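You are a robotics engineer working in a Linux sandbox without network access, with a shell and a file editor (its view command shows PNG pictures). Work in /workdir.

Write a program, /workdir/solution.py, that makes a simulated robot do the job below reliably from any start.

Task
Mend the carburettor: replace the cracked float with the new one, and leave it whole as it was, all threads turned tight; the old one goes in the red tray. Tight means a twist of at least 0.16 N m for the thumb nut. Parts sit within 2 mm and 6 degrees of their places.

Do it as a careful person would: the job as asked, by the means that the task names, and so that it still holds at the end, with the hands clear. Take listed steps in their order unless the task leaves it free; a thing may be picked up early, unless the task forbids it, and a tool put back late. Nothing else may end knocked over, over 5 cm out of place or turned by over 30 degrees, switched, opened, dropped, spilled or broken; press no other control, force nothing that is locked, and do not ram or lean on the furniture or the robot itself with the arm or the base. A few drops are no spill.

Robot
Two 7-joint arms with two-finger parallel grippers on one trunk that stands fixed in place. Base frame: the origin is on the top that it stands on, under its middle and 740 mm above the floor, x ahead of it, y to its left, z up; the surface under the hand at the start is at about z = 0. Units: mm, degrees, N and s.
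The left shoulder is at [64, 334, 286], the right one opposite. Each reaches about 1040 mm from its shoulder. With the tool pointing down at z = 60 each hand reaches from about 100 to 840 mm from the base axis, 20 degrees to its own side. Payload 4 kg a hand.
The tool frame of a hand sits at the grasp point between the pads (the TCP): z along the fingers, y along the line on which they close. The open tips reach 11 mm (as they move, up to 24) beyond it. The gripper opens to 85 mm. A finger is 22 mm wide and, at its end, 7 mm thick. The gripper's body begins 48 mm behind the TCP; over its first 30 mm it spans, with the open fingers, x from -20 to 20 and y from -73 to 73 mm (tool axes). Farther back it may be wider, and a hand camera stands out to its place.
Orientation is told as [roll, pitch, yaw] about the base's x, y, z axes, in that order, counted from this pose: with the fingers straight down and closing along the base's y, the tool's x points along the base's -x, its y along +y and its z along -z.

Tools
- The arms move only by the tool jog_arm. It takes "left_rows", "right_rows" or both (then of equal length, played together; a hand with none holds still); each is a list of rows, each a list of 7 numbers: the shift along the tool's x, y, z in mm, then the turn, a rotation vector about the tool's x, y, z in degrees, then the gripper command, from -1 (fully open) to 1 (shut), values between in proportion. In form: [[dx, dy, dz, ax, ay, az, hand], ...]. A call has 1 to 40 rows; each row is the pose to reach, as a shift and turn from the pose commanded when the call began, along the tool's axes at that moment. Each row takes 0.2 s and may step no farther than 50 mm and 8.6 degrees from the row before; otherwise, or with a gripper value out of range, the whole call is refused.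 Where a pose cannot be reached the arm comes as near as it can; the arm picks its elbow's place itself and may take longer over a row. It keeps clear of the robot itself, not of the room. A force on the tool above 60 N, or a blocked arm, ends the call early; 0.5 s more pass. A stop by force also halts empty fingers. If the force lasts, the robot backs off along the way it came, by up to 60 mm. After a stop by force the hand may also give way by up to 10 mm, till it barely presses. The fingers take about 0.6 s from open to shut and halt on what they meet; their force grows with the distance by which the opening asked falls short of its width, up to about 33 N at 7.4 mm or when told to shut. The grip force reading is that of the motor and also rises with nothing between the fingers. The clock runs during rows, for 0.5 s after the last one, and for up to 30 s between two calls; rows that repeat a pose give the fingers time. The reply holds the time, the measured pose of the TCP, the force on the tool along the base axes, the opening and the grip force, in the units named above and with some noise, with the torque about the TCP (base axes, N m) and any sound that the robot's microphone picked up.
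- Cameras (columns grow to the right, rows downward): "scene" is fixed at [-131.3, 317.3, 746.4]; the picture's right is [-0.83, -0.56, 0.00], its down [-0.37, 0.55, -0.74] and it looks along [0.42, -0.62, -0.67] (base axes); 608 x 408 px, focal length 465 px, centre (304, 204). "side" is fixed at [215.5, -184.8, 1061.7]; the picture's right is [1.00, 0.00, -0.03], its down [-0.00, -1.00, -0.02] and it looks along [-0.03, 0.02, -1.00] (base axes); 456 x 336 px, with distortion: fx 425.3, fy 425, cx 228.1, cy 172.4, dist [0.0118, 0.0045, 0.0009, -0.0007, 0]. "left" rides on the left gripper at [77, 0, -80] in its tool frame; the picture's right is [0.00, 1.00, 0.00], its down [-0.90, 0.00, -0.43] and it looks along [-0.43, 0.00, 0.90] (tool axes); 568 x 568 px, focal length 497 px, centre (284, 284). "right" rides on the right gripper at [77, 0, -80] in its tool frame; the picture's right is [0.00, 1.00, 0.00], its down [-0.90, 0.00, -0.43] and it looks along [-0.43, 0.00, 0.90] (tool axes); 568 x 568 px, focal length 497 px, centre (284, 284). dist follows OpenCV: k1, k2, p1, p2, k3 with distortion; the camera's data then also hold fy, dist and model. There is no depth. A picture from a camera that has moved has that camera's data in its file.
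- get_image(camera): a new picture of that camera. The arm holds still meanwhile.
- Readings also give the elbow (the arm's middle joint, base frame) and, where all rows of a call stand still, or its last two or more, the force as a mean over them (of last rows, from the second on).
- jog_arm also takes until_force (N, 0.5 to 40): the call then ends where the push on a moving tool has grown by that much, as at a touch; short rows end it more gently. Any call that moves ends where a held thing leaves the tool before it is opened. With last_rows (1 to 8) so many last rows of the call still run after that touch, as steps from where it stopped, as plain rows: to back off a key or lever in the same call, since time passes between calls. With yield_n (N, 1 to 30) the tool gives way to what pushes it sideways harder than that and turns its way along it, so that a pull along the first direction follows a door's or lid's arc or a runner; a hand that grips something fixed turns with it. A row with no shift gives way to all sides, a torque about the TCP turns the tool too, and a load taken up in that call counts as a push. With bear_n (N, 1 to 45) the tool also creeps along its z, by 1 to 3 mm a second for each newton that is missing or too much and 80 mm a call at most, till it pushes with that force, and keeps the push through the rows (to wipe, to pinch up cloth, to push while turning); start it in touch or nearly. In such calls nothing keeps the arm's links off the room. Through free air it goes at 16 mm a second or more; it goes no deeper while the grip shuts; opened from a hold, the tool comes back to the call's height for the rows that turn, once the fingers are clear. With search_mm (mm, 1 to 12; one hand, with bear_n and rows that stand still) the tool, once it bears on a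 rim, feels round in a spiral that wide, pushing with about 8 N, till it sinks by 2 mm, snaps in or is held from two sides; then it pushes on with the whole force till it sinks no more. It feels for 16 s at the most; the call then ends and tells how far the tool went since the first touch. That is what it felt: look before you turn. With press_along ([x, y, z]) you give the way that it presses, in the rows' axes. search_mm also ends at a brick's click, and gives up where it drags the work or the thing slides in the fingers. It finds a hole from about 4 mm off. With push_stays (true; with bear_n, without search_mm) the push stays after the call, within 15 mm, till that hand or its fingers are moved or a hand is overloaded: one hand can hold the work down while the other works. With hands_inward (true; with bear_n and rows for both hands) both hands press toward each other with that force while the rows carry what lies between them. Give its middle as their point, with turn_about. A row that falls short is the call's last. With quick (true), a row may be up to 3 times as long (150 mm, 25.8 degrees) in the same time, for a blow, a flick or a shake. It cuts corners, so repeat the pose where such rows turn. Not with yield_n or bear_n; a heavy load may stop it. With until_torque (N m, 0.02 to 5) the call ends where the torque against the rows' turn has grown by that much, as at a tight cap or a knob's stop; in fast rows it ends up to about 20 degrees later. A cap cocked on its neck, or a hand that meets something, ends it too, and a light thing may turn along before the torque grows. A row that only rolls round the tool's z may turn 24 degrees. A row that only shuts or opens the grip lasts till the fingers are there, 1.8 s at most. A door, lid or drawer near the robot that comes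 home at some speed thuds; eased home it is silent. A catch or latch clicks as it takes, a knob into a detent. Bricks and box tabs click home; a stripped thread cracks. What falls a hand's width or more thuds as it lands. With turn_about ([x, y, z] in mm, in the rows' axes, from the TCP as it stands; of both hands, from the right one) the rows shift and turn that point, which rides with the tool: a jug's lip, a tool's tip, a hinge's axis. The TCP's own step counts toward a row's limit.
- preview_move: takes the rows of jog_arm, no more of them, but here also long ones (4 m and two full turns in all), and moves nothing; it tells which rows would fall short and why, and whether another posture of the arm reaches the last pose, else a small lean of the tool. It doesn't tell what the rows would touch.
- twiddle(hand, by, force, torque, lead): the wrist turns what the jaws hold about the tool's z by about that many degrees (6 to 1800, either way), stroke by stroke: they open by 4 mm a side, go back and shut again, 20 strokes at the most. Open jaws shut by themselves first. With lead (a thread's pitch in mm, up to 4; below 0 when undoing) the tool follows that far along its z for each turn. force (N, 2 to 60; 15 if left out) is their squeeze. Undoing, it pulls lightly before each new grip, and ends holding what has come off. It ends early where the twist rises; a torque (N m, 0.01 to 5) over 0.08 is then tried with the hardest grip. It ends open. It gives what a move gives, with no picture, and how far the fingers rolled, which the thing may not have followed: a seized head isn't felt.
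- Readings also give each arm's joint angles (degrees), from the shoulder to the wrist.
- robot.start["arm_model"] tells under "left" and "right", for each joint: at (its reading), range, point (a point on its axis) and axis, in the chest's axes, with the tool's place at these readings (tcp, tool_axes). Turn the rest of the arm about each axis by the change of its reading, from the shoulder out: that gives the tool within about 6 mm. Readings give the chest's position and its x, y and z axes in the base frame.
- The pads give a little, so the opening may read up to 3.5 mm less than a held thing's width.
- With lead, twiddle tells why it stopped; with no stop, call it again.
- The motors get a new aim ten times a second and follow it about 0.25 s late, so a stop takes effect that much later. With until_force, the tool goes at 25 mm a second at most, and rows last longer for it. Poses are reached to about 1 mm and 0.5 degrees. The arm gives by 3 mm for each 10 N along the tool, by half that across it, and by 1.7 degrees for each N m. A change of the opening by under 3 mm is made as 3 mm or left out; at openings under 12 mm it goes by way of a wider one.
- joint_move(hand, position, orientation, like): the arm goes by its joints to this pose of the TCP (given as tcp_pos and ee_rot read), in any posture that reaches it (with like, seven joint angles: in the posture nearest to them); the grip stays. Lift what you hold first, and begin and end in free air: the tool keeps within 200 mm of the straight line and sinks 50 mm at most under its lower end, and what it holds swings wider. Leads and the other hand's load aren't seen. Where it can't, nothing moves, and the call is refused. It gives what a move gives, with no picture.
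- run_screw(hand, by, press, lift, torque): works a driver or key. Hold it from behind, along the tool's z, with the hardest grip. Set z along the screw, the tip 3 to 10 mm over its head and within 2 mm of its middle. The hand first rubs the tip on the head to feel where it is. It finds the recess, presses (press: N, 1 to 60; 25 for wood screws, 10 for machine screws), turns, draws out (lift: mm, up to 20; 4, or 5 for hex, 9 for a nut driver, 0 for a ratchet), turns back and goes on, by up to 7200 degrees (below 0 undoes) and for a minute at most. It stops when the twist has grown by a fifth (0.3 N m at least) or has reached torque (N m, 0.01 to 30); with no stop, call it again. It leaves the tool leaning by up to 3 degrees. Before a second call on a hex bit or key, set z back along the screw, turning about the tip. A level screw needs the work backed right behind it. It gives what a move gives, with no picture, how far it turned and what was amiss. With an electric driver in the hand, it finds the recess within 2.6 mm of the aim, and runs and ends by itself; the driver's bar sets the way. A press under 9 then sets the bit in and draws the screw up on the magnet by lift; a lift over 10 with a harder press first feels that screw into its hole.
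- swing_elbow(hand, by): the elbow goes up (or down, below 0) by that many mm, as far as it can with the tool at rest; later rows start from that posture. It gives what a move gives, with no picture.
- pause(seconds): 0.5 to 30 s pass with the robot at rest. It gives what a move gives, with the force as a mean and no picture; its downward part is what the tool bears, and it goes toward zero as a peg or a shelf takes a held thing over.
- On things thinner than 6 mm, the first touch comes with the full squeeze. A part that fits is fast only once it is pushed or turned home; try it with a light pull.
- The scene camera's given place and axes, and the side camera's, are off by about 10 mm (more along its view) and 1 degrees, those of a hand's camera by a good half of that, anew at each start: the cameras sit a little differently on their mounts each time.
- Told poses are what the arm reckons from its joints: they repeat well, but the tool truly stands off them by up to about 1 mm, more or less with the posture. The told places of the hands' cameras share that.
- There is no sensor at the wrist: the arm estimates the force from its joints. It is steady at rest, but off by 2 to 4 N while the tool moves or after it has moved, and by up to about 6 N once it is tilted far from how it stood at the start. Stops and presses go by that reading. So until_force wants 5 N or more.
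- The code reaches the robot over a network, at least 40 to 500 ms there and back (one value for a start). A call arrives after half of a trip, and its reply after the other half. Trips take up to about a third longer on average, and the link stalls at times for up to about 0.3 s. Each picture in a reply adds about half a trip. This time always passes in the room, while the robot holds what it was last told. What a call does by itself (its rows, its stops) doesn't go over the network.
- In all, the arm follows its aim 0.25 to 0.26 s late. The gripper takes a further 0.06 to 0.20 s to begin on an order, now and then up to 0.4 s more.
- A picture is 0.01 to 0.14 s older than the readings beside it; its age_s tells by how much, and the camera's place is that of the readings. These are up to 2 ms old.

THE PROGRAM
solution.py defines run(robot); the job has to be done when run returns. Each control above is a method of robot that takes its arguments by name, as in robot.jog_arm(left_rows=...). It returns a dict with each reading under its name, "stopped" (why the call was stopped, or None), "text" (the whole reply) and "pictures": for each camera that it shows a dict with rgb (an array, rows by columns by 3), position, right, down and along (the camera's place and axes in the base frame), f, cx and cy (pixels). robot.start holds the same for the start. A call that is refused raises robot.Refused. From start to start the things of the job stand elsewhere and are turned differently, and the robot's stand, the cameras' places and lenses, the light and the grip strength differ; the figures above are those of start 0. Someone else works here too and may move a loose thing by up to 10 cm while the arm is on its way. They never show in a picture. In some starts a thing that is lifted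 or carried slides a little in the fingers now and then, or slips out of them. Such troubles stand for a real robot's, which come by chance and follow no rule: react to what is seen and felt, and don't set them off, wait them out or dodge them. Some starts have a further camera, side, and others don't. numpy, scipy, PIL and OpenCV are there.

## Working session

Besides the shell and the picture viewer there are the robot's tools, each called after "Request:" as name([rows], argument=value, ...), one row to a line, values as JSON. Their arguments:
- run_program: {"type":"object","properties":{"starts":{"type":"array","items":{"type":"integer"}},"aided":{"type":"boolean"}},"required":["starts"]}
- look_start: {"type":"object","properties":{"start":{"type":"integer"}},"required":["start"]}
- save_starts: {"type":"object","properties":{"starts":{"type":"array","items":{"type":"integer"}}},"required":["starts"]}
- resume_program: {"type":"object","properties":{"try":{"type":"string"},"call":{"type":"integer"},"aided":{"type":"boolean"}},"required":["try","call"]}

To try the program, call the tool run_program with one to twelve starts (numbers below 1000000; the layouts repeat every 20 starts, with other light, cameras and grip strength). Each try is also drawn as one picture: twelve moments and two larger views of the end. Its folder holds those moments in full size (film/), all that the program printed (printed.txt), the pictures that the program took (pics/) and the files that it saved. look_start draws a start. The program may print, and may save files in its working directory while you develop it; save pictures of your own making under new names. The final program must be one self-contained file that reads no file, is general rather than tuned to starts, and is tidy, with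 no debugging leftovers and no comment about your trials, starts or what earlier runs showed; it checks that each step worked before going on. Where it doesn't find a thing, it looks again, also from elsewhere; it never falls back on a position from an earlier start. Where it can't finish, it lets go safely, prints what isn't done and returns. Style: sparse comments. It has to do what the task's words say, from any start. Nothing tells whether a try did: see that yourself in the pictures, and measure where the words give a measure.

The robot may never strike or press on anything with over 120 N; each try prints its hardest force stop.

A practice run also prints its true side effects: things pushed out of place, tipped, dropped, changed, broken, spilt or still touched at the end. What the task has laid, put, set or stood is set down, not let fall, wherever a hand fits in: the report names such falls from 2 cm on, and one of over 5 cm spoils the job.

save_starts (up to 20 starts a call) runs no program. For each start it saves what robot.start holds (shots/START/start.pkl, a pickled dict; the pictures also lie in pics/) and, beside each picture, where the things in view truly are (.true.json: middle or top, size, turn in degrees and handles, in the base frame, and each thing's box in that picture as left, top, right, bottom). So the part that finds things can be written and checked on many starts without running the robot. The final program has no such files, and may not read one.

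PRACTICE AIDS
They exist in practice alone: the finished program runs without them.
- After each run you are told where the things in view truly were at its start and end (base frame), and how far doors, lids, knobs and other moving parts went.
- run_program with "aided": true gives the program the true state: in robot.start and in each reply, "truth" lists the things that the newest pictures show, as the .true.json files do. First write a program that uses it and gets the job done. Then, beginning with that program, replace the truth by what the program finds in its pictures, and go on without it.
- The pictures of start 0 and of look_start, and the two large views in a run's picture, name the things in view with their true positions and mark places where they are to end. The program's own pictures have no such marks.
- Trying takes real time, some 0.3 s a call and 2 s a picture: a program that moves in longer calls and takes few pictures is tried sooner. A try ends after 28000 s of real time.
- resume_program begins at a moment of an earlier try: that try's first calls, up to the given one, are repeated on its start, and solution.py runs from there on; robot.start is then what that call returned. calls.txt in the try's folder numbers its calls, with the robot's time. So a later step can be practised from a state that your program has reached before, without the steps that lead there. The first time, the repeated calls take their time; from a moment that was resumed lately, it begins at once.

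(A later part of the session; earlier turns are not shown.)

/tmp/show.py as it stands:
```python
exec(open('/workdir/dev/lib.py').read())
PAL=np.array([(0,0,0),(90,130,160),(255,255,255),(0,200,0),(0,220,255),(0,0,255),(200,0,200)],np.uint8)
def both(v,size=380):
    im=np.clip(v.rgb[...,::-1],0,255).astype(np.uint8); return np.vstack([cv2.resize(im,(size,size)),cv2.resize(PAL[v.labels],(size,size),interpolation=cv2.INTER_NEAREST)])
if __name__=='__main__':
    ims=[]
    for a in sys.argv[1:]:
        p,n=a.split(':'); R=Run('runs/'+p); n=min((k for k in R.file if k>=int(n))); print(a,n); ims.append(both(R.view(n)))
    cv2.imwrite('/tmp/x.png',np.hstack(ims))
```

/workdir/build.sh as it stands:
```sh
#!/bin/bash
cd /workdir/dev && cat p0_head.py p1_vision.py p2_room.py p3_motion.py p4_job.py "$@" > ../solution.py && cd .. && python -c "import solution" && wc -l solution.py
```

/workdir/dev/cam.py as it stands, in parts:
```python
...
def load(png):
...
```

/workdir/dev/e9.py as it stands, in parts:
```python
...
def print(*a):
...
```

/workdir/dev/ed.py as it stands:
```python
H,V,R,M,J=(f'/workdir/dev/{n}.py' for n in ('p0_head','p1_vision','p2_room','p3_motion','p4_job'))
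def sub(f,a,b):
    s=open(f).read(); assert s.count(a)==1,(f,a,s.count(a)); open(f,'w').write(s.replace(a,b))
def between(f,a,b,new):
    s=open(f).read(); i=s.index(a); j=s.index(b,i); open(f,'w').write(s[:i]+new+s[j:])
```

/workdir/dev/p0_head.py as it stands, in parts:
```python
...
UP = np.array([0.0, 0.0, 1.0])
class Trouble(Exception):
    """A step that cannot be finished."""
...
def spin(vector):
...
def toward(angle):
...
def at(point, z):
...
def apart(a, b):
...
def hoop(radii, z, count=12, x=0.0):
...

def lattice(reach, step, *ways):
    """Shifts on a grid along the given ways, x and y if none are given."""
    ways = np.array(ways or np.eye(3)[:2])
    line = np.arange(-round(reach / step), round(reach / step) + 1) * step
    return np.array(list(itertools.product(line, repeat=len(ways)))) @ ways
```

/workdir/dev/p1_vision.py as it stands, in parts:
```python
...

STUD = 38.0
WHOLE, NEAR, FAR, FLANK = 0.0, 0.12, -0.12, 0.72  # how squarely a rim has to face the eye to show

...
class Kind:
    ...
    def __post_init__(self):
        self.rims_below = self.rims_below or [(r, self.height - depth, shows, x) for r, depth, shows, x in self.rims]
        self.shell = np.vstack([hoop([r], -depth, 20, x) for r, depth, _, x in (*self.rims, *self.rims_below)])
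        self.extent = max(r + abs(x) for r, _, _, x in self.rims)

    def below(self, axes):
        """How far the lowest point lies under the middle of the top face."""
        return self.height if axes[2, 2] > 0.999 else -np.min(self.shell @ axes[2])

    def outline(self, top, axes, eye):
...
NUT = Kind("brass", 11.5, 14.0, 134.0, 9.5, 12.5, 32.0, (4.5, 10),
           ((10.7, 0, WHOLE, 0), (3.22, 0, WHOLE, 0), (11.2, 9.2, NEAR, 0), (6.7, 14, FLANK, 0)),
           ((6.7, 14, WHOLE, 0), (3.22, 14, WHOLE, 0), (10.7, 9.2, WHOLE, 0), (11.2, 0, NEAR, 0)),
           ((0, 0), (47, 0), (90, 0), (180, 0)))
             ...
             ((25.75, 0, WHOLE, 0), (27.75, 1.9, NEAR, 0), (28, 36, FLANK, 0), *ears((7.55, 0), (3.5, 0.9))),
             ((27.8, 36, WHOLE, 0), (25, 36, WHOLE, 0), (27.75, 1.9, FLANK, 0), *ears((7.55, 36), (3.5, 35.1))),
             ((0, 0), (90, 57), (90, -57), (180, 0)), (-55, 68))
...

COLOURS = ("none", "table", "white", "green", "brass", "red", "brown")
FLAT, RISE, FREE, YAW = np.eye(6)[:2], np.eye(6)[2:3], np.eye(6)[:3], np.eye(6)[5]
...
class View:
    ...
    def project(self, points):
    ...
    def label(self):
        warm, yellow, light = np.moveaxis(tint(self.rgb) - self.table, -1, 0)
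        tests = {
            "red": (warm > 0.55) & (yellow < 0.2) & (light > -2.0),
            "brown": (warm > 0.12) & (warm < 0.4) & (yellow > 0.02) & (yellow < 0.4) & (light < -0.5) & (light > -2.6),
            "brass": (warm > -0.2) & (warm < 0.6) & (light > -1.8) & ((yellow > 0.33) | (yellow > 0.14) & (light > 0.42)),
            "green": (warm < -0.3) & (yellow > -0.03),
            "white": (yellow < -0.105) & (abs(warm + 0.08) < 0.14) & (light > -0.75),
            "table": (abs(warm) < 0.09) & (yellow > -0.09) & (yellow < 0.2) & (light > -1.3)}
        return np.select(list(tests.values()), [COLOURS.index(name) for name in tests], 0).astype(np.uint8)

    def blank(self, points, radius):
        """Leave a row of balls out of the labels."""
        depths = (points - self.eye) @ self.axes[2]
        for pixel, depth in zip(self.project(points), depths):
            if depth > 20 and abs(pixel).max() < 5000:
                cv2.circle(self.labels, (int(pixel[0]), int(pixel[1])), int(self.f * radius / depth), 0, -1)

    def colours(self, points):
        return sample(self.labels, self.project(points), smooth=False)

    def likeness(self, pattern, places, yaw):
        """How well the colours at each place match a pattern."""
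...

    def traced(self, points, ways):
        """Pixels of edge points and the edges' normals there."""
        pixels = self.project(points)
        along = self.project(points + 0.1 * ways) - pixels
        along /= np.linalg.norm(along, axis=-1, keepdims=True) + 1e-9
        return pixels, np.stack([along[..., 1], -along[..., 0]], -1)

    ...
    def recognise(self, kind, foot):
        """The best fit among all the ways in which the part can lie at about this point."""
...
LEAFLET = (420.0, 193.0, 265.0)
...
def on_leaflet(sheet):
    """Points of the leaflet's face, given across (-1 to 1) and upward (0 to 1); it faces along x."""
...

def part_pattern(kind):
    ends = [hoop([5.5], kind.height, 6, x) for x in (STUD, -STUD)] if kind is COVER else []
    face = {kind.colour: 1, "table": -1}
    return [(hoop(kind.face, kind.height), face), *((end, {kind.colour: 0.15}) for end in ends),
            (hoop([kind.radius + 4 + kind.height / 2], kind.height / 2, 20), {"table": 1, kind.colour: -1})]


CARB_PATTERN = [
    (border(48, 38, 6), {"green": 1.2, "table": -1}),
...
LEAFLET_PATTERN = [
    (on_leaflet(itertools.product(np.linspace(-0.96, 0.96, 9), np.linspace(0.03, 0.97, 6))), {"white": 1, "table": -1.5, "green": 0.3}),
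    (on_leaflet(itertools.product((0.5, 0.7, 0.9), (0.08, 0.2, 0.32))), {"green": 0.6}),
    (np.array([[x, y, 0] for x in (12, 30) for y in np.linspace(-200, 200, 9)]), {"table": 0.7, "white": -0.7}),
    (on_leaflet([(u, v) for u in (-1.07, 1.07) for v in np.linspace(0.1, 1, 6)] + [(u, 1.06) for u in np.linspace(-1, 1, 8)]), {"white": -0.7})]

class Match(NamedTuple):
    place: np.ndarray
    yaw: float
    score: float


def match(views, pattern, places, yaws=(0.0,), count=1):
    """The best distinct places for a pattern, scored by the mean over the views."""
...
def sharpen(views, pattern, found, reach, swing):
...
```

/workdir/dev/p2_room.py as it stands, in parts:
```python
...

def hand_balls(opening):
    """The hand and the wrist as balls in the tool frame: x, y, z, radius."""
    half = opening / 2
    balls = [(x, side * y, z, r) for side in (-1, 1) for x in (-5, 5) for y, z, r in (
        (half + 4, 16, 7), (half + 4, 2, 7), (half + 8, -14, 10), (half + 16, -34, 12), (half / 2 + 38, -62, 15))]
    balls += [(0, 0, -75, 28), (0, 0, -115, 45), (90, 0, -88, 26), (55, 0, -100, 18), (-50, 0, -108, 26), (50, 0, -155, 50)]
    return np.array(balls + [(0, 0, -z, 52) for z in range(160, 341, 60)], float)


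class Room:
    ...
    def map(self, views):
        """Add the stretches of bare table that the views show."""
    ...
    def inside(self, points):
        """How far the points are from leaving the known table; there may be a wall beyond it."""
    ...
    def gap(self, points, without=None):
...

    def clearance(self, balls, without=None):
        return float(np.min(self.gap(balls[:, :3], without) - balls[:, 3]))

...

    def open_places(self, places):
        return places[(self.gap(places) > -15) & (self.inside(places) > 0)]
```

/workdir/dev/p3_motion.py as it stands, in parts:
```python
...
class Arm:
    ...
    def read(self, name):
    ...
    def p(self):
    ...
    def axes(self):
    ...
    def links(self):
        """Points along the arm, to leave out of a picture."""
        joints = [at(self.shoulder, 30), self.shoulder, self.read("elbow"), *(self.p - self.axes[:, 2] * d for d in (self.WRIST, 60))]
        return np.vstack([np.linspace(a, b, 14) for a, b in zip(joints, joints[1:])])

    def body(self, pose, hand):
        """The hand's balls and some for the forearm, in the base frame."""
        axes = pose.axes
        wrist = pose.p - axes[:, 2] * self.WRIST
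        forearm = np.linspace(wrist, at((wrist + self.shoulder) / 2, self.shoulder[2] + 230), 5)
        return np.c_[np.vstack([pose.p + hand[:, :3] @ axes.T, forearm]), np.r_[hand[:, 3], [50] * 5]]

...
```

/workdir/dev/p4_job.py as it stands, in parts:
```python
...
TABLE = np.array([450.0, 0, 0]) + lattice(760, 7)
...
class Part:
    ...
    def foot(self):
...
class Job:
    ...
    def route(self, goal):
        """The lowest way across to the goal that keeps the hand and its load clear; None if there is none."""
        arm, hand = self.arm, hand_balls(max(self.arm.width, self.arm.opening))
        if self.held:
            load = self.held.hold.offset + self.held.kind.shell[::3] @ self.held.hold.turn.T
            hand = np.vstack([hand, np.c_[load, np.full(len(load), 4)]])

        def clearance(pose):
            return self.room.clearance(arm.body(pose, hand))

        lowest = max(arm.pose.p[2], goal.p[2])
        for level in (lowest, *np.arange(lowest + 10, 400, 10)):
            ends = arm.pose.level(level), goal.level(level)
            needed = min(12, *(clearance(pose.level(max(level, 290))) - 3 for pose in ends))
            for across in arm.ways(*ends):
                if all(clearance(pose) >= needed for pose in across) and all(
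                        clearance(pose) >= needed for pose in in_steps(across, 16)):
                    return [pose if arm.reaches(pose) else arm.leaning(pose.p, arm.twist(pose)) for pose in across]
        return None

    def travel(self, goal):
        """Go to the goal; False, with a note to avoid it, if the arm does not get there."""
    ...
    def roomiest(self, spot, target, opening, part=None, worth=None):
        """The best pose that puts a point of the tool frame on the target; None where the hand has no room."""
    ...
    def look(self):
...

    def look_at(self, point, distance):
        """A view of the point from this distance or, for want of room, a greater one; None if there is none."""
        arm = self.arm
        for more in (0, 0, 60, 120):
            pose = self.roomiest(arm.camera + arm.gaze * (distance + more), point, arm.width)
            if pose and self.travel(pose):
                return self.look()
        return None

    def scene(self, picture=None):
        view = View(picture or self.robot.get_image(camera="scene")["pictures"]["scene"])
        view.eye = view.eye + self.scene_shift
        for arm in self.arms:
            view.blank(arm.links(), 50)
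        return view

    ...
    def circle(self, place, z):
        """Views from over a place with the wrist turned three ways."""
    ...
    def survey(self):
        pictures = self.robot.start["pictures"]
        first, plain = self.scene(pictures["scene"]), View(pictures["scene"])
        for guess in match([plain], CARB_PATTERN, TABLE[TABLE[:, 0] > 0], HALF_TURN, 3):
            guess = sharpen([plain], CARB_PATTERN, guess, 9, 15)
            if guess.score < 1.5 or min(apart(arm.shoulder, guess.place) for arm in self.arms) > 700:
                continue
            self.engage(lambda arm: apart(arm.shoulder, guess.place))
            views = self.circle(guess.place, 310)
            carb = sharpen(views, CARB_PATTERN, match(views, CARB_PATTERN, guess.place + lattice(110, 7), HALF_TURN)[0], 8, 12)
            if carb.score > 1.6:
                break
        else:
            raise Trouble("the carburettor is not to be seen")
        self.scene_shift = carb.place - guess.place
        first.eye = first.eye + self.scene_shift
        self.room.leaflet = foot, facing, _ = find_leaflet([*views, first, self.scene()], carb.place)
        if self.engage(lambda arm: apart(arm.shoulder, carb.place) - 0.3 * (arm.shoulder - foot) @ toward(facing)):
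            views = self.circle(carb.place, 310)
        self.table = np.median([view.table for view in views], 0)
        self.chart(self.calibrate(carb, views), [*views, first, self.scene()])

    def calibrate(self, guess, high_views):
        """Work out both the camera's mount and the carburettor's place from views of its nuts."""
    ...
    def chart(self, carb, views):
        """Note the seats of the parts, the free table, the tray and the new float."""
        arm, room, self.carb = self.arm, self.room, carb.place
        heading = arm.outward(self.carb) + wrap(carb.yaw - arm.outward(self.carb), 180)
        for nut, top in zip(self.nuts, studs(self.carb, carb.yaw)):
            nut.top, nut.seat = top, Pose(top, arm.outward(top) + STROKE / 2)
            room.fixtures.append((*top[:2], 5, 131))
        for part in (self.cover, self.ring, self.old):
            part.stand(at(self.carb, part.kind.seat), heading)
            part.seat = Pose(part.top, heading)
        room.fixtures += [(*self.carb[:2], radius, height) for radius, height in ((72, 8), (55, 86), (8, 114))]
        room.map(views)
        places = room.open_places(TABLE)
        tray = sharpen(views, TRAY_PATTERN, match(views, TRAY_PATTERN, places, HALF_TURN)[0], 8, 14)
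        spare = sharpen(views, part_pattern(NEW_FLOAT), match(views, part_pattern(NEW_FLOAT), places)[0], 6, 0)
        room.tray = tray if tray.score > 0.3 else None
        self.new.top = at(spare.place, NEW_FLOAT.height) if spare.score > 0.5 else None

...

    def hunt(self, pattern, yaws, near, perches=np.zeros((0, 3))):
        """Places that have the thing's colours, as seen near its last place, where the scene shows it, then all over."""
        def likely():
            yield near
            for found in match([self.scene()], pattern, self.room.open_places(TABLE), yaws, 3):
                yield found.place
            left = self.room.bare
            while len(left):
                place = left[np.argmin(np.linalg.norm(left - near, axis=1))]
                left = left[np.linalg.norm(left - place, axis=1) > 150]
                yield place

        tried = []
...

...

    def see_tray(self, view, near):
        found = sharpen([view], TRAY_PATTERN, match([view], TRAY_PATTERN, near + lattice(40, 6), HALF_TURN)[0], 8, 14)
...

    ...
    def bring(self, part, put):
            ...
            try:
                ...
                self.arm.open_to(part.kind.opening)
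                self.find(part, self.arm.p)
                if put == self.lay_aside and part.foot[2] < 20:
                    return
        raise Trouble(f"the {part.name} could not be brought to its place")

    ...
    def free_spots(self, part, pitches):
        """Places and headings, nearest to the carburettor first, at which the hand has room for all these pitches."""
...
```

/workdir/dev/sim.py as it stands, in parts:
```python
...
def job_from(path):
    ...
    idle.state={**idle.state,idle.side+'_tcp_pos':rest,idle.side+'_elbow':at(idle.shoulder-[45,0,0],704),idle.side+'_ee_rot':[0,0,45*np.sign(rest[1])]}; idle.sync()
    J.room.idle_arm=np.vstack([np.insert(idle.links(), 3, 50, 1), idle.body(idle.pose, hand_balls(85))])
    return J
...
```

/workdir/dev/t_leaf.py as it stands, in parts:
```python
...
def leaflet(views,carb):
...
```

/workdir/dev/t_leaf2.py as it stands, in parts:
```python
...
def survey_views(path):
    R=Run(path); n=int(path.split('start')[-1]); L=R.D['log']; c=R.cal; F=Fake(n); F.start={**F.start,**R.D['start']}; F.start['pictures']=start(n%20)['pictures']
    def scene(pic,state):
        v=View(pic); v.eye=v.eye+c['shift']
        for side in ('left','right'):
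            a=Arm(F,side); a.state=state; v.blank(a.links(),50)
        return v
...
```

```bash
cd /workdir && for s in 6 49 40; do echo == $s; grep -n "INJECT\|< find\|recognise\|Trouble\|set_down cover\|shut" runs/022_start$s/notes.txt | grep -v "shut kind -> True.*w 2[23]" | cut -c1-190 | head -42; done
```

```text
== 6
99: 208  439.0     . shut kind -> True at [262.1 -21.9 121.7] err [ 0.4  0.3 -0.3] tw 78 w 55.6 F [-0.3 -1.  -2.8] g 44.6 J [ 34  27 -30 116  20  42  58]
105: 214  454.9     . set_down cover P[155.   90.   37.6] h77 l0 p0 0.0 -> True 
116: 227  473.2     . shut kind -> True at [261.4 -21.8 130. ] err [ 0.2 -0.   0.5] tw 78 w 26.8 F [-0.1 -1.4 -1.8] g 44.9 J [ 32  26 -33 115  20  44  57]
133: 245  505.6     . shut kind -> True at [261.2 -22.2 110.4] err [-0.3  0.2  0.4] tw 78 w 44.0 F [-0.5 -0.4 -2.4] g 44.6 J [ 34  28 -31 117  22  41  56]
154: 268  545.5     . shut kind -> True at [171.9 200.5  25.6] err [-0.3  0.4 -0.4] tw 0 w 44.0 F [ 0.5 -0.8 -1.1] g 44.5 J [ 67  52 -19  85  21  47 -16]
157: 268  545.5     INJECT drop new float [254.1, 19.6, 180.7]
163: 276  563.9     . recognise [283.2 165.6   0. ] F[282.5 167.8  18. ] t0 s1.00
164: 276  563.9   < find new float [254.2  19.6 180.4] -> None top [282.5 167.8  18. ] tilt 0 line None true [282.0, 169.0, 9.0] yaw -99.0 tilt 0
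170: 286  580.1     . shut kind -> True at [281.  163.1  28.1] err [ 0.4 -0.1  0.2] tw 0 w 44.0 F [-0.8  0.1 -1.9] g 45.0 J [ 59  44 -11 103  25  19 -22]
186: 302  606.3     . shut kind -> True at [411.5 -89.4  26.2] err [0.3 0.  0.2] tw 15 w 44.0 F [ 0.  -1.8 -0.6] g 44.9 J [ 24  41 -15 110  20  31  -4]
205: 328  645.2     . shut kind -> True at [259.4 104.7  25.1] err [-0.6  0.3  0.6] tw 0 w 26.8 F [-1.1 -1.2 -1.6] g 44.5 J [ 53  46 -19  99  23  38 -20]
224: 353  683.3     . shut kind -> True at [155.7  90.7  38. ] err [0.4 0.1 0. ] tw -0 w 55.6 F [-0.3 -0.8 -1.2] g 44.5 J [ 62  41 -22 108  26  35 -24]
227: 353  683.3     INJECT drop cover [254.2, -11.0, 188.2]
233: 361  706.1     . recognise [233.2 -67.9   0. ] F[243.6 -51.8  36. ] t0 s0.41
235: 364  716.1     . recognise [267.7  -4.1  84. ] F[274.2 -12.1 112.2] t90 s0.60
237: 367  721.4     . recognise [291.7  22.9  84. ] F[262.5  15.9 112.2] t90 s0.50
239: 370  726.9     . recognise [263.2  22.1   0. ] F[257.8  10.5  28.2] t90 s0.73
240: 370  726.9   < find cover [254.2 -10.9 188. ] -> None top [257.8  10.5  28.2] tilt 90 line -46.7717307849695 true [203.0, 283.0, 20.0] yaw -132.0 tilt 180
245: 376  741.5       . recognise [236.8 -73.5   0. ] F[266.8 -43.7  28.2] t90 s0.43
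247: 379  751.5       . recognise [270.7  -1.1  84. ] F[249.   12.5 112.2] t90 s0.57
249: 382  757.9       . recognise [ 350.8 -130.5    0. ] F[ 337.6 -149.4   28.2] t90 s0.64
250: 382  757.9     < find cover [257.8  10.5  28.2] -> None top [ 337.6 -149.4   28.2] tilt 90 line -71.5814414813576 true [203.0, 283.0, 20.0] yaw -132.0 tilt 180
254: 391  779.0     . shut kind -> False at [ 337.1 -146.    36.8] err [ 0.6  0.3 -0.5] tw 75 w 85.2 F [ 0.4 -0.5  0. ] g 0.1 J [-44  72 -52 121   3  29 113]
260: 397  793.4       . recognise [299.6 -51.4   0. ] F[292.6 -55.5  28.2] t90 s0.47
262: 400  799.9       . recognise [ 346.6 -311.4    0. ] F[ 324.7 -318.4   28.2] t90 s0.18
264: 403  807.0       . recognise [184.6 -77.4   0. ] F[188.7 -70.5  28.2] t90 s0.21
267: 410  826.1       . recognise [205.  279.5   0. ] F[203.  281.9   3.8] t180 s0.90
268: 410  826.1     < find cover [ 337.6 -149.4   28.2] -> None top [203.  281.9   3.8] tilt 180 line -132.4456135167621 true [203.0, 283.0, 20.0] yaw -132.0 tilt 180
272: 415  839.2     . shut kind -> True at [203.4 282.   41.8] err [ 0.4  0.1 -0. ] tw -29 w 55.6 F [ 0.3 -0.9 -2.7] g 44.5 J [ 64  62 -30  61  29  64 -46]
278: 420  849.9       . set_down cover P[155.   90.   37.9] h77 l0 p0 0.0 -> True 
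285: 426  858.9       . recognise [154.4  92.9   0. ] F[154.   90.8   4.1] t180 s0.92
286: 426  858.9     < find cover [154.4  89.9   3.8] -> None top [154.   90.8   4.1] tilt 180 line -103.02156139119862 true [154.0, 91.0, 20.0] yaw -102.0 tilt 180
297: 436  886.6     . shut kind -> True at [154.2  90.6  42.7] err [ 0.2 -0.2  0.6] tw -0 w 55.6 F [-0.7 -0.6 -1.4] g 44.4 J [ 67  40 -15 108  17  34 -16]
303: 441  895.8       . set_down cover P[155.   90.   38.6] h77 l0 p0 0.0 -> True 
310: 447  904.7       . recognise [155.2  92.4   0. ] F[154.9  89.8   4.4] t180 s0.94
311: 447  904.7     < find cover [155.2  89.4   4. ] -> None top [154.9  89.8   4.4] tilt 180 line -102.4583309702946 true [155.0, 90.0, 20.0] yaw -102.0 tilt 180
315: 454  919.0     . shut kind -> True at [154.7  89.9  42.2] err [-0.2  0.1 -0.2] tw 0 w 55.6 F [-0.5 -0.8 -1.6] g 44.3 J [ 67  40 -15 109  18  34 -16]
321: 459  928.2       . set_down cover P[155.   90.   37.6] h77 l0 p0 0.0 -> True 
328: 465  937.5       . recognise [154.4  93.1   0. ] F[154.   90.1   4.2] t180 s0.94
329: 465  937.5     < find cover [154.4  90.1   4.7] -> None top [154.   90.1   4.2] tilt 180 line -102.95374890356462 true [154.0, 91.0, 20.0] yaw -102.0 tilt 180
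333: 473  952.5     . shut kind -> True at [153.8  90.   42.4] err [-0.2 -0.1  0.2] tw -0 w 55.6 F [ 0.8 -1.5 -0.8] g 43.8 J [ 67  40 -16 108  18  34 -16]
339: 478  961.7       . set_down cover P[155.   90.   37.9] h77 l0 p0 0.0 -> True 
== 49
99: 201  378.2     . shut kind -> True at [449.6  19.5 121.8] err [ 0.1  0.1 -0.2] tw -42 w 55.6 F [-0.7  0.2  2.6] g 34.1 J [ 46  39   6  86  -4  55 -38]
103: 202  381.4     INJECT drop cover [353.7, 23.5, 193.4]
109: 210  396.2     . recognise [312.7 151.5   0. ] F[296.3 161.7  28.2] t90 s0.50
111: 213  400.4     . recognise [332.7 158.5   0. ] F[319.6 164.2  28.2] t90 s0.42
113: 216  407.0     . recognise [452.7 -27.5   0. ] F[443.8 -15.    0. ] t180 s0.45
115: 219  415.1     . recognise [445.   52.1  84. ] F[468.9  20.1 112.2] t90 s0.54
117: 222  422.5     . recognise [265.2 130.    0. ] F[263.  115.1  28.2] t90 s0.52
120: 229  433.3     . recognise [ 65.5 -69.    0. ] F[ 61.  -66.5  36. ] t0 s0.64
121: 229  433.3   < find cover [353.7  23.5 193.2] -> None top [ 61.  -66.5  36. ] tilt 0 line 101.8922102415764 true [65.0, -65.0, 20.0] yaw 103.0 tilt 180
130: 240  449.5     . shut kind -> True at [449.9  19.7 129.5] err [0.2 0.5 0. ] tw -42 w 26.8 F [1.8 3.7 0.8] g 34.2 J [ 48  39  10  86  -8  56 -36]
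147: 262  479.8     . shut kind -> True at [450.1  19.6 110.1] err [0.9 0.4 0.1] tw -42 w 44.0 F [ 0.1 -1.2  0.5] g 34.1 J [ 47  40   9  87  -7  54 -36]
151: 263  482.2     INJECT drop cracked float [650.7, 56.9, 175.6]
157: 271  503.9     . recognise [641.   92.9   0. ] F[641.6  96.5  18. ] t0 s0.99
158: 271  503.9   < find cracked float [650.7  56.9 175.7] -> None top [641.6  96.5  18. ] tilt 0 line None true [642.0, 97.0, 9.0] yaw -102.0 tilt 180
164: 280  518.3     . shut kind -> True at [639.7  98.8  27.4] err [ 0.2  0.1 -0. ] tw -75 w 44.0 F [-1.  -1.6  2. ] g 34.3 J [ 44  74  16  30  -6  75 -77]
180: 300  548.7     . shut kind -> True at [349.1 -74.3  25.8] err [ 0.1  0.9 -0.2] tw -135 w 44.0 F [-1.4 -0.2  1.4] g 35.1 J [  56   38   20  119  -28   27 -109]
200: 322  584.6     . shut kind -> True at [465.6 -89.5  26.4] err [ 0.4 -0.   0.4] tw -90 w 44.0 F [1.5 0.3 1. ] g 34.5 J [ 42  44  17 102 -20  37 -73]
219: 344  614.2     . shut kind -> True at [319.7  28.8  24.3] err [ 0.  -0.  -0.2] tw 75 w 26.8 F [-0.3 -1.1  2. ] g 34.7 J [ 40  44 -21 107  27  34  51]
233: 358  632.5   x take cover Trouble('there is no room to grip the cover')
234: 358  632.5 x bring cover f Trouble('there is no room to grip the cover')
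== 40
99: 202  428.3     . shut kind -> True at [ 321.3 -150.2  122.1] err [ 0.2 -0.1  0.1] tw 56 w 55.6 F [-1.9  1.3  0.5] g 37.3 J [ 20  20 -18 125  10  37  46]
105: 208  442.3     . set_down cover P[185.  -75.   38.1] h64 l0 p0 0.0 -> True 
116: 221  458.4     . shut kind -> True at [ 321.  -149.4  129.4] err [-0.1  0.4 -0.1] tw 56 w 26.8 F [-1.6  0.7  1.6] g 36.3 J [ 17  19 -22 124  12  39  43]
133: 239  489.4     . shut kind -> True at [ 320.9 -150.4  109.9] err [-0.2 -0.3 -0.1] tw 56 w 44.0 F [-1.5  0.6 -0.2] g 36.4 J [ 17  22 -22 126  14  35  41]
154: 262  531.0     . shut kind -> True at [250.5  69.8  26.5] err [0.6 0.3 0.5] tw -0 w 44.0 F [-2.   0.2  0.5] g 36.8 J [ 52  43 -19 107  24  34 -21]
173: 291  572.2     . shut kind -> True at [ 351.2 -284.8   24.4] err [ 0.3  0.6 -0.1] tw -30 w 26.8 F [-0.3  1.4  0.7] g 36.8 J [  7  32  -2 135   6  12 -36]
176: 291  572.2     INJECT drop baffle ring [335.7, -185.9, 178.1]
183: 299  588.4     . recognise [ 288.1 -150.2  105. ] F[ 289.3 -140.5  118.5] t90 s0.37
185: 302  593.3     . recognise [ 176.6 -177.     0. ] F[ 180.5 -182.    16.5] t90 s0.24
187: 305  598.2     . recognise [320.6 -33.    0. ] F[321.9 -32.8   9. ] t0 s0.52
189: 308  602.8     . recognise [173.6 -75.    0. ] F[171.2 -67.2  13.5] t90 s0.46
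191: 311  607.7     . recognise [380.6 -31.5   0. ] F[372.5 -24.3  13.5] t90 s0.46
194: 318  617.6     . recognise [451.  54.   0.] F[447.9  49.2  13.5] t90 s0.29
196: 321  621.8     . recognise [380.5 -33.    0. ] F[376.1 -20.9  13.5] t90 s0.46
198: 324  625.7     . recognise [445.8 -15.8   0. ] F[443.8  -9.1   9. ] t0 s0.37
200: 327  630.3     . recognise [319.  -34.5   0. ] F[321.9 -32.8   9. ] t0 s0.50
202: 330  634.2     . recognise [361.  -94.5   0. ] F[ 356.3 -100.7    9. ] t0 s0.60
203: 330  634.2   < find baffle ring [ 335.6 -186.   178. ] -> None top [ 356.3 -100.7    9. ] tilt 0 line None 
209: 341  651.7     . shut kind -> False at [367.7 -86.   35.2] err [4.9 5.2 8.1] tw 14 w 40.0 F [-3.6 -0.6  0.1] g 0.0 J [ 33  62 -19  75  20  86  -5]
217: 350  667.4       . recognise [253.8 -97.4   0. ] F[ 258.  -106.9   13.5] t90 s0.35
219: 353  675.6       . recognise [ 349.8 -238.4    0. ] F[ 341.9 -228.8   17.1] t90 s0.16
221: 356  681.4       . recognise [ 433.8 -260.9    0. ] F[ 440.9 -269.    13.5] t90 s0.55
223: 359  687.5       . recognise [171.3 -55.4   0. ] F[161.4 -62.5  13.5] t90 s0.64
224: 359  687.5     < find baffle ring [ 355.8 -100.4    9. ] -> None top [161.4 -62.5  13.5] tilt 90 line 158.63136672525812 
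230: 370  710.2       . recognise [  65.4 -119.5    0. ] F[  64.2 -115.1    9. ] t0 s0.04
232: 373  715.7       . recognise [176.4 -62.5   0. ] F[173.2 -60.3  13.5] t90 s0.65
233: 373  715.7     < find baffle ring [161.4 -62.5  13.5] -> None top [173.2 -60.3  13.5] tilt 90 line -27.152563303773444 
239: 384  739.0       . recognise [ 276.1 -105.2  105. ] F[ 287.7 -111.1  118.5] t90 s0.26
241: 387  744.4       . recognise [  77.2 -111.3    0. ] F[  74.7 -109.8   13.5] t90 s0.04
243: 390  749.6       . recognise [176.2 -63.3   0. ] F[172.7 -61.3  13.5] t90 s0.61
244: 390  749.6     < find baffle ring [173.2 -60.3  13.5] -> None top [172.7 -61.3  13.5] tilt 90 line -27.23950779412549 
250: 401  771.5       . recognise [ 276.1 -105.2  105. ] F[ 279.7 -106.7  118.5] t90 s0.30
252: 404  776.9       . recognise [  79.7 -110.8    0. ] F[  90.6 -102.1   13.5] t90 s0.08
255: 407  784.5       . recognise [-19.3 -64.3   0. ] F[-23.6 -58.6   9. ] t0 s0.13
257: 410  792.9       . recognise [193.7 -58.3   0. ] F[200.2 -49.3  16.8] t0 s0.61
258: 410  792.9     < find baffle ring [172.7 -61.3  13.5] -> None top [200.2 -49.3  16.8] tilt 0 line None 
264: 419  807.8       . recognise [188.2 -58.3   0. ] F[194.3 -57.   13.5] t90 s0.42
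266: 422  811.6       . recognise [195.7 -94.3   0. ] F[207.9 -92.9  13.5] t90 s0.45
268: 426  822.2       . recognise [ 293.2 -208.3    0. ] F[ 286.1 -207.9   13.5] t90 s0.50
270: 430  832.3       . recognise [320.2 -31.3   0. ] F[314.5 -22.2  13.5] t90 s0.50
272: 433  837.0       . recognise [161.2 -88.3   0. ] F[161.7 -82.4  13.5] t90 s0.47
275: 440  846.3       . recognise [185.5 -57.5   0. ] F[192.1 -51.9  13.5] t90 s0.56
```

```bash
cd /workdir && cat dev/x_drop.py; python - <<'EOF'
import pickle
D=pickle.load(open('/workdir/runs/017_start4/drops.pkl','rb'))
print(type(D),len(D))
for d in D[:40]: print(str(d)[:260])
EOF
ls runs/017_start4 runs/018_start19 runs/019_start3
```

```text
import pickle, traceback
def run(robot):
    R = pickle.load(open('/workdir/dev/x_ctx.pkl', 'rb'))
    class P:
        start = {**R['start'], **robot.start}; Refused = robot.Refused
        def __getattr__(s, n): return getattr(robot, n)
    job = Job(P()); cal = R['cal']; out = []
    job.arm = arm = job.arms[cal['side'] == 'right']; job.mount, job.table, job.bare = cal['mount'], cal['table'], cal['bare']
    job.room.leaflet = Match(*cal['leaflet']); job.carb = R['carb']; job.room.posts.update(carburettor=(job.carb, 55.0, 136.0))
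    arm.opening = arm.width
    rng = np.random.default_rng(R['seed']); known = {}
    def pic(cam):
        for k in range(4):
            arm.rest(); o = robot.get_image(camera=cam)
            if o['truth']: break
            print('no truth', k); arm.move(arm.pose.shifted(UP * 5)); arm.call('pause', seconds=10)
        return o['pictures'][cam], [t for t in o['truth'] if 'centre' in t]
    def home(): job.travel(Pose(np.array([300., -520, 330]), -38))
    home(); _, T = pic('scene')
    try:
        for name in R['todo']:
            kind = {'thumb nut': NUT, 'float chamber cover': COVER, 'baffle ring': RING, 'new float': NEW_FLOAT}[name]
            c = [t for t in T if t['name'] == name]; rng.shuffle(c); pose = None
            for t in c:
                p = at(t['centre'], max(t['foot_top_z'][1] + kind.grip - 5, t['foot_top_z'][0] + (23 if kind is not COVER else 30)))
                tw = [wrap(t['yaw'] - arm.outward(p), 180)] if kind is COVER and t['tilt'] in (0, 180) else range(-120, 121, 15)
                pose = job.roomiest(p, min(kind.opening + 14, 85), (), tw)
                if pose and not pose.lean and t['foot_top_z'][0] < 3: break
                pose = None
            if not pose: continue
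            arm.open_to(min(kind.opening + 14, 85)); job.travel(pose.shifted(UP * 60)); arm.move(pose, step=12); arm.open_to(0); w = arm.width
            z = rng.uniform(60, 175); a = rng.uniform(0, 360); d = at(R['spot'] + rng.normal(0, 20, 3), z)
            job.travel(Pose(d - toward(a) * 70, arm.outward(d), rng.uniform(-12, 12)))
            rows = [[*(arm.aim[1].T @ toward(a) * 30 * k), 0, 0, 0, 1.0 if k < 2 else 1 - (w + 8) / 42.5] for k in range(1, 5)]
            arm.call('jog_arm', **{arm.side + '_rows': [[float(v) for v in r] for r in rows]}); arm.sync(); arm.open_to(kind.opening); arm.call('pause', seconds=3)
            before = T; home(); sc, T = pic('scene')
            new = [t for t in T if t['name'] == name and not any(u['name'] == name and apart(u['centre'], t['centre']) < 2 for u in before)]
            if not new: print('lost', name, round(z), w); continue
            t = new[0]; print(name, 'w', w, 'z', round(z), 'off', round(apart(t['centre'], d)), t['centre'], 'yaw', t['yaw'], 'tilt', t['tilt'], t['foot_top_z'])
            rec = dict(name=name, t=t, views=[], scene=sc)
            for h in (210, 85, 75):
                v = job.roomiest(at(t['centre'], h + (15 if kind is COVER else 0)) + at(rng.normal(0, 40 if h > 100 else 2, 2), 0), kind.opening, (), [rng.uniform(-100, 100)] if h < 100 else [0])
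                if v: job.travel(v); rec['views'].append(pic(arm.side))
            out.append(rec)
    except Exception: print(traceback.format_exc()[-800:])
    pickle.dump(dict(cal=cal, recs=out), open('drops.pkl', 'wb'))
<class 'dict'> 2
runs/017_start4:
calls.txt
drops.pkl
film
film.png
pics
printed.txt
solution.py

runs/018_start19:
calls.txt
film
film.png
pics
printed.txt
solution.py

runs/019_start3:
calls.txt
film
film.png
log.pkl
notes.txt
pics
printed.txt
solution.pyTraceback (most recent call last):
  File "<stdin>", line 4, in <module>
KeyError: slice(None, 40, None)
```

```bash
cd /workdir && python /tmp/show.py 022_start49:229 022_start6:410 022_start6:426 022_start6:370
```

```text
022_start49:229 229
022_start6:410 410
022_start6:426 426
022_start6:370 370
```

View /tmp/x.png

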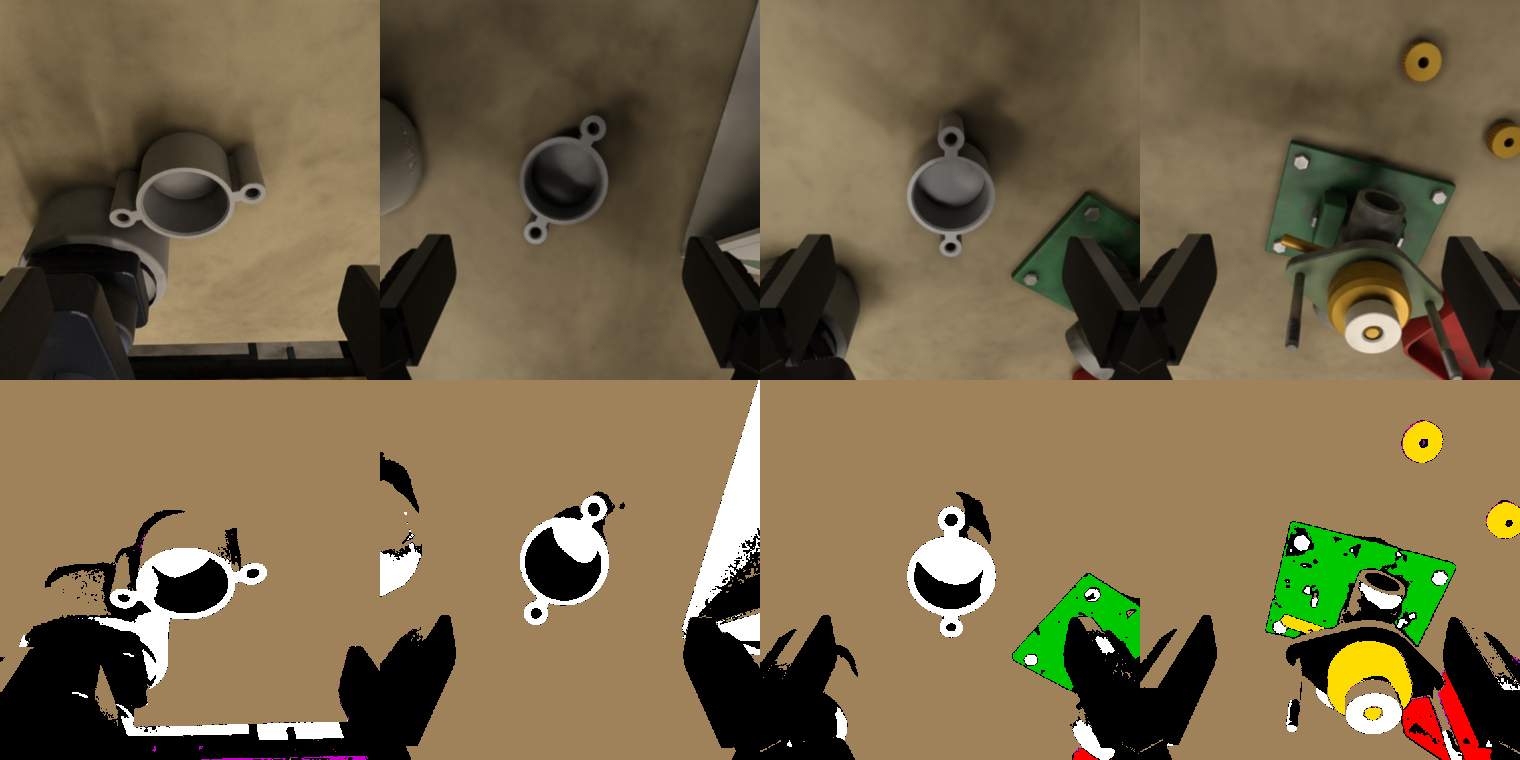

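```bash
cd /workdir && cat > /tmp/e.py <<'EOF'
exec(open('/workdir/dev/ed.py').read())
sub(V,'COLOURS = ("none", "table", "white", "green", "brass", "red", "brown")','COLOURS = ("none", "table", "white", "grey", "green", "brass", "red", "brown")')
sub(V,'''            "table": (abs(warm)''','''            "grey": (yellow < -0.105) & (abs(warm + 0.08) < 0.14) & (light > -2.0),
            "table": (abs(warm)''')
sub(V,'''        self.extent = max(r + abs(x) for r, _, _, x in self.rims)
''','''        self.extent = max(r + abs(x) for r, _, _, x in self.rims)
        self.inner = hoop(self.face, -self.height / 2, 16)
        self.worth = {**dict.fromkeys(("white", "green", "brass", "red"), -1.5), "table": -0.3, self.colour: 1}
        if self.colour == "white":
            self.worth["grey"] = 0.6
''')
sub(V,'((27.8, 36, WHOLE, 0), (25, 36, WHOLE, 0), (27.75','((27.8, 36, WHOLE, 0), (25, 36, WHOLE, 0), (25, 3, FAR, 0), (27.75')
between(V,'    def blank(self','    def colours(','''    def blank(self, balls):
        """Leave balls (x, y, z, radius) out of the labels."""
        depths = (balls[:, :3] - self.eye) @ self.axes[2]
        for pixel, depth, radius in zip(self.project(balls[:, :3]), depths, balls[:, 3]):
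            if depth > 20 and abs(pixel).max() < 5000:
                cv2.circle(self.labels, (int(pixel[0]), int(pixel[1])), int(self.f * radius / depth), 0, -1)

''')
between(V,'def part_pattern(','CARB_PATTERN','''def part_pattern(kind):
    face = np.vstack([hoop(kind.face, kind.height), hoop(kind.face, kind.height / 2)])
    return [(face, kind.worth), (hoop([kind.radius + 4 + kind.height / 2], kind.height / 2, 20), {kind.colour: -1})]


''')
sub(V,'''

class Match(''','''LEAFLET_EDGES = [
    (on_leaflet([*itertools.product((-0.98, 0.98), np.linspace(0.02, 0.98, 14)), *((u, 0.015) for u in np.linspace(-0.98, 0.98, 22))]),
     {"white": 1, "table": -1}),
    (np.vstack([on_leaflet(itertools.product((-1.035, 1.035), np.linspace(0.02, 0.98, 14))), np.linspace([7, -205, 0], [7, 205, 0], 22)]),
     {"white": -1, "table": 1}),
    LEAFLET_PATTERN[0]]


class Match(''')
sub(M,'''        """Points along the arm, to leave out of a picture."""''','''        """Balls along the arm."""''')
sub(M,'return np.vstack([np.linspace(a, b, 14) for a, b in zip(joints, joints[1:])])','return balls(np.vstack([np.linspace(a, b, 14) for a, b in zip(joints, joints[1:])]), 50)')
sub(M,'''        return np.c_[np.vstack([pose.p + hand[:, :3] @ axes.T, forearm]), np.r_[hand[:, 3], [50] * 5]]''','''        return np.vstack([balls(pose.p + hand[:, :3] @ axes.T, hand[:, 3]), balls(forearm, 50)])''')
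sub(H,'''def lattice(''','''def balls(points, radius):
    return np.c_[points, np.broadcast_to(radius, len(points))]


def lattice(''')
sub(R,'''    balls = [(x, side * y''','''    hand = [(x, side * y''')
sub(R,'''    balls += [(0, 0, -75''','''    hand += [(0, 0, -75''')
sub(R,'np.array(balls + [(0, 0, -z, 52)','np.array(hand + [(0, 0, -z, 52)')
between(R,'    def clearance(','    def open_places','''    def clearance(self, body, without=None):
        return float(np.min(self.gap(body[:, :3], without) - body[:, 3]))

    def leeway(self, body, without=None):
        """The clearance, also from the table's edge and the idle arm."""
        idle = np.min(cdist(body[:, :3], self.idle_arm[:, :3]) - self.idle_arm[:, 3], 1)
        return min(self.clearance(body, without), float(np.min(np.minimum(self.inside(body), idle) - body[:, 3])))

    def lookalikes(self, kind):
        """Balls round the known things that could be taken for a lost part."""
        sheet = on_leaflet(itertools.product(np.linspace(-1, 1, 22), np.linspace(0.03, 1, 16)))
        known = [balls(self.leaflet.place + sheet @ spin(UP * self.leaflet.yaw).T, 16)]
        for part in self.parts:
            if part.top is not None and part.kind.colour == kind.colour and (part.kind is NUT or not part.on_seat):
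                known.append(balls(part.top + np.vstack([part.kind.shell, part.kind.inner]) @ part.axes.T, 8))
        return np.vstack(known)

''')
sub(J,'np.vstack([hand, np.c_[load, np.full(len(load), 4)]])','np.vstack([hand, balls(load, 4)])')
sub(J,'view.blank(arm.links(), 50)','view.blank(arm.links())')
sub(J,'np.insert(idle.links(), 3, 50, 1)','idle.links()')
between(J,'    def look_at(','    def scene(','''    def look_at(self, point, distance, lowest=0):
        """A view of the point from this distance or, for want of room, a greater one; None if there is none."""
        arm = self.arm
        for more in (0, 0, 60, 120):
            pose = self.roomiest(arm.camera + arm.gaze * (distance + more), point, arm.width,
                                 worth=lambda q: 0 if q.p[2] >= lowest else -np.inf)
            if pose and self.travel(pose):
                return self.look()
        return None

    def overlook(self, place):
        """A wide view from over everything on the table, which also extends the map; None if there is none."""
        view = self.look_at(at(place, 0), 430, LEAFLET[2] + 30)
        if view:
            view.blank(self.arm.body(self.arm.pose, hand_balls(self.arm.width)[:FINGER_BALLS])[:FINGER_BALLS])
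            self.room.map([view])
        return view

''')
sub(R,'''def hand_balls(opening):
    """The hand and the wrist as balls in the tool frame: x, y, z, radius."""
    half = opening / 2
    hand = [(x, side * y, z, r) for side in (-1, 1) for x in (-5, 5) for y, z, r in (
        (half + 4, 16, 7), (half + 4, 2, 7), (half + 8, -14, 10), (half + 16, -34, 12), (half / 2 + 38, -62, 15))]
    hand += [(0, 0, -75, 28), (0, 0, -115, 45), (90, 0, -88, 26), (55, 0, -100, 18), (-50, 0, -108, 26), (50, 0, -155, 50)]
    return np.array(hand + [(0, 0, -z, 52) for z in range(160, 341, 60)], float)
''','''def finger_balls(opening):
    half = opening / 2
    finger = (half + 4, 16, 7), (half + 4, 2, 7), (half + 8, -14, 10), (half + 16, -34, 12), (half / 2 + 38, -62, 15)
    return np.array([(x, side * y, z, r) for side in (-1, 1) for x in (-5, 5) for y, z, r in finger], float)


def hand_balls(opening):
    """The hand and the wrist as balls in the tool frame: x, y, z, radius."""
    body = [(0, 0, -75, 28), (0, 0, -115, 45), (90, 0, -88, 26), (55, 0, -100, 18), (-50, 0, -108, 26), (50, 0, -155, 50)]
    return np.vstack([finger_balls(opening), body, [(0, 0, -z, 52) for z in range(160, 341, 60)]])
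''')
sub(J,'self.arm.body(self.arm.pose, hand_balls(self.arm.width)[:FINGER_BALLS])[:FINGER_BALLS]','self.arm.body(self.arm.pose, finger_balls(self.arm.width))')
sub(J,'''        self.chart(self.calibrate(carb, views), [*views, first, self.scene()])
''','''        carb = self.calibrate(carb, views)
        self.room.map([*views, first, self.scene()])
        ends = (self.overlook(foot + toward(facing + side) * LEAFLET[0] / 2) for side in (90, -90))
        views += [view for view in ends if view]
        self.room.leaflet = sharpen(views, LEAFLET_EDGES, sharpen(views, LEAFLET_EDGES, self.room.leaflet, 70, 12), 15, 3)
        self.chart(carb, [*views[:3], first, self.scene()])
''')
sub(J,'''        room.map(views)
        places =''','''        places =''')
between(J,'    def hunt(','    def see_tray(','''    def hunt(self, pattern, yaws, near, known=np.zeros((0, 4)), perches=()):
        """Places that have the thing's colours: near its last place, where the scene shows them, then all over."""
        left, place, tried = self.room.open_places(TABLE), at(near, 0), []
        left = left[np.linalg.norm(left - at(self.arm.shoulder, 0), axis=1) < 950]
        for _ in range(18):
            view, distance = self.overlook(place), np.linalg.norm(left - place, axis=1)
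            unseen = distance > 70
            if view:
                unseen &= (distance > 260) | (view.colours(left) != COLOURS.index("table"))
                view.blank(known)
                found = match([view], pattern, self.room.open_places(place + lattice(270, 3.5)), yaws, 4)
                found += [match([view], pattern, at(self.carb, z) + lattice(48, 2), yaws)[0] for z in perches]
                for spot, _, score in sorted(found, key=lambda m: -m.score):
                    if score > 0.3 and sum(np.linalg.norm(spot - other) < 12 for other in tried) < 2:
                        tried.append(spot)
                        yield spot
            left, scene = left[unseen], self.scene()
            if not len(left):
                return
            scene.blank(known)
            hint = match([scene], pattern, left, yaws)[0]
            place = hint.place if hint.score > 0.4 else min(left, key=partial(apart, near))

    def find(self, part, near):
        """Search for a part, however it lies, on the table, in the tray or on the carburettor."""
        kind, part.top = part.kind, None
        known = self.room.lookalikes(kind)
        perches = [GASKET] + [other.top[2] for other in (self.old, self.new, self.cover) if other.top is not None and other.on_seat]
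        for place in self.hunt(part_pattern(kind), (0.0,), near, known, perches):
            view = self.look_at(place + UP * kind.height / 2, 220)
            if view:
                view.blank(known)
                fit = view.recognise(kind, place)
                if fit.support > 0.65 and view.filling(kind, fit) > 0.2:
                    part.top, part.axes = fit.top, fit.axes
                    return
        raise Trouble(f"the {part.name} is not to be found")

''')
sub(V,'''    def traced(''','''    def filling(self, kind, fit):
        """How well the colours within a fitted part are that part's."""
        return self.likeness([(kind.inner @ fit.axes.T, kind.worth)], fit.top[None], 0.0)[0]

    def traced(''')
sub(V,'STUD = 38.0\n','STUD, GASKET = 38.0, 84.0\n')
sub(J,'''                self.find(part, self.arm.p)
                if put == self.lay_aside and part.foot[2] < 20:
                    return
''','''                self.find(part, self.arm.p)
''')
sub(J,'if spare.score > 0.5','if spare.score > 0.3')
EOF
python /tmp/e.py && sed -i 's/np.insert(idle.links(), 3, 50, 1)/idle.links()/' dev/sim.py && sed -i 's/a.links(),50/a.links()/' dev/t_leaf2.py && ./build.sh spy.py && grep -h "chart" runs/02[0-2]*/notes.txt | cut -c1-330 | head -4
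```

```text
1394 solution.py
  22   43.5 . chart M[ 320.2 -150.7    0. ] y90 s12.00 [5] -> None mount [ 1.6  3.5 -8.1  0.2  0.1 -0.1] carb [ 320.2 -150.7    0. ] shift [-2.  -7.6  0. ] leaflet M[ 514.7 -118.8    0. ] y192 s0.96 bare 1723 right tray M[ 291.8 -425.1    0. ] y68 s1.02 new [ 189.1 -110.4   18. ]
  22   42.0 . chart M[ 269.8 -151.     0. ] y89 s12.00 [5] -> None mount [ -0.6  -1.  -10.4  -0.2   0.   -0.9] carb [ 269.8 -151.     0. ] shift [ -8.  -16.3   0. ] leaflet M[ 471.9 -165.5    0. ] y179 s0.80 bare 1362 right tray M[ 362.  -360.8    0. ] y100 s0.90 new [333.   87.3  18. ]
  22   40.4 . chart M[269.6 -49.5   0. ] y90 s12.00 [5] -> None mount [ -4.8   2.2 -15.3   0.5   0.    0.6] carb [269.6 -49.5   0. ] shift [-17.5  20.6   0. ] leaflet M[ 477.3 -190.1    0. ] y207 s0.48 bare 1442 right tray M[ 251.1 -320.4    0. ] y114 s0.99 new [254.2  90.3  18. ]
  22   37.6 . chart M[ 269.7 -100.2    0. ] y90 s12.00 [5] -> None mount [-0.9 -1.8 -4.7 -0.   0.3  0. ] carb [ 269.7 -100.2    0. ] shift [3.5 0.4 0. ] leaflet M[ 488.6 -116.5    0. ] y185 s0.76 bare 1637 right tray M[ 243.9 -247.6    0. ] y83 s1.46 new [254.3  28.   18. ]
```

```bash
cd /workdir && cat > /tmp/t.py <<'EOF'
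exec(open('/workdir/dev/sim.py').read())
import time
for path in sorted(glob.glob('runs/02[0-2]_*')):
    try: J=job_from(path)
    except Exception as e: print(path,e); continue
    out=[]; t=time.time()
    for ps in ([-55],[-40],[50],[68],[0,-55],[68,-55],[50,-40],[-45,45]):
        g=J.free_spots(J.cover,ps); s=next(g,None); out.append('-' if s is None else f'{apart(s.p,J.carb):.0f}')
    print(path,len(J.room.bare),out,round(time.time()-t,1))
EOF
python /tmp/t.py
```

```text
runs/020_start10 1723 ['168', '164', '161', '161', '154', '224', '151', '159'] 0.4
runs/020_start12 'NoneType' object is not subscriptable
runs/020_start13 'NoneType' object is not subscriptable
runs/020_start15 1362 ['162', '164', '154', '405', '158', '428', '408', '420'] 3.6
runs/020_start16 1442 ['168', '165', '198', '211', '153', '267', '262', '249'] 0.9
runs/020_start17 1637 ['170', '154', '165', '175', '160', '259', '154', '156'] 0.3
runs/020_start18 1855 ['156', '155', '162', '163', '153', '193', '179', '174'] 0.4
runs/020_start19 2074 ['163', '154', '157', '165', '157', '179', '157', '154'] 0.2
runs/020_start5 1330 ['159', '157', '155', '165', '153', '230', '176', '192'] 0.8
runs/020_start7 'NoneType' object is not subscriptable
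runs/020_start8 1983 ['166', '164', '161', '163', '153', '-', '151', '159'] 2.6
runs/020_start9 'NoneType' object is not subscriptable
runs/021_start11 1789 ['157', '153', '156', '157', '154', '160', '156', '153'] 0.1
runs/021_start12 1620 ['176', '171', '170', '191', '161', '-', '-', '-'] 6.3
runs/021_start13 2141 ['150', '151', '150', '158', '153', '158', '150', '150'] 0.0
runs/021_start14 1822 ['162', '157', '151', '151', '153', '158', '151', '157'] 0.1
runs/021_start15 1362 ['162', '164', '154', '405', '158', '428', '408', '420'] 3.5
runs/021_start16 1438 ['168', '162', '194', '197', '153', '273', '262', '248'] 0.8
runs/021_start2 2050 ['163', '154', '156', '254', '156', '472', '306', '283'] 3.3
runs/021_start6 1305 ['167', '164', '150', '162', '153', '164', '175', '162'] 0.2
runs/021_start7 1536 ['169', '166', '160', '236', '155', '-', '281', '280'] 3.4
runs/021_start9 1746 ['158', '157', '150', '159', '153', '183', '150', '157'] 0.2
runs/022_start40 1576 ['167', '164', '160', '172', '153', '396', '328', '314'] 1.4
runs/022_start41 1866 ['166', '163', '161', '161', '153', '-', '151', '159'] 2.2
runs/022_start43 1366 ['167', '165', '158', '169', '154', '467', '226', '330'] 2.7
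runs/022_start44 2177 ['165', '154', '155', '166', '154', '199', '155', '154'] 0.2
runs/022_start49 2095 ['166', '150', '157', '157', '154', '181', '159', '156'] 0.2
runs/022_start51 2276 ['158', '154', '157', '158', '155', '161', '157', '154'] 0.1
runs/022_start57 1896 ['166', '154', '166', '168', '158', '259', '154', '154'] 0.4
runs/022_start6 1306 ['167', '164', '150', '162', '153', '165', '175', '162'] 0.2
```

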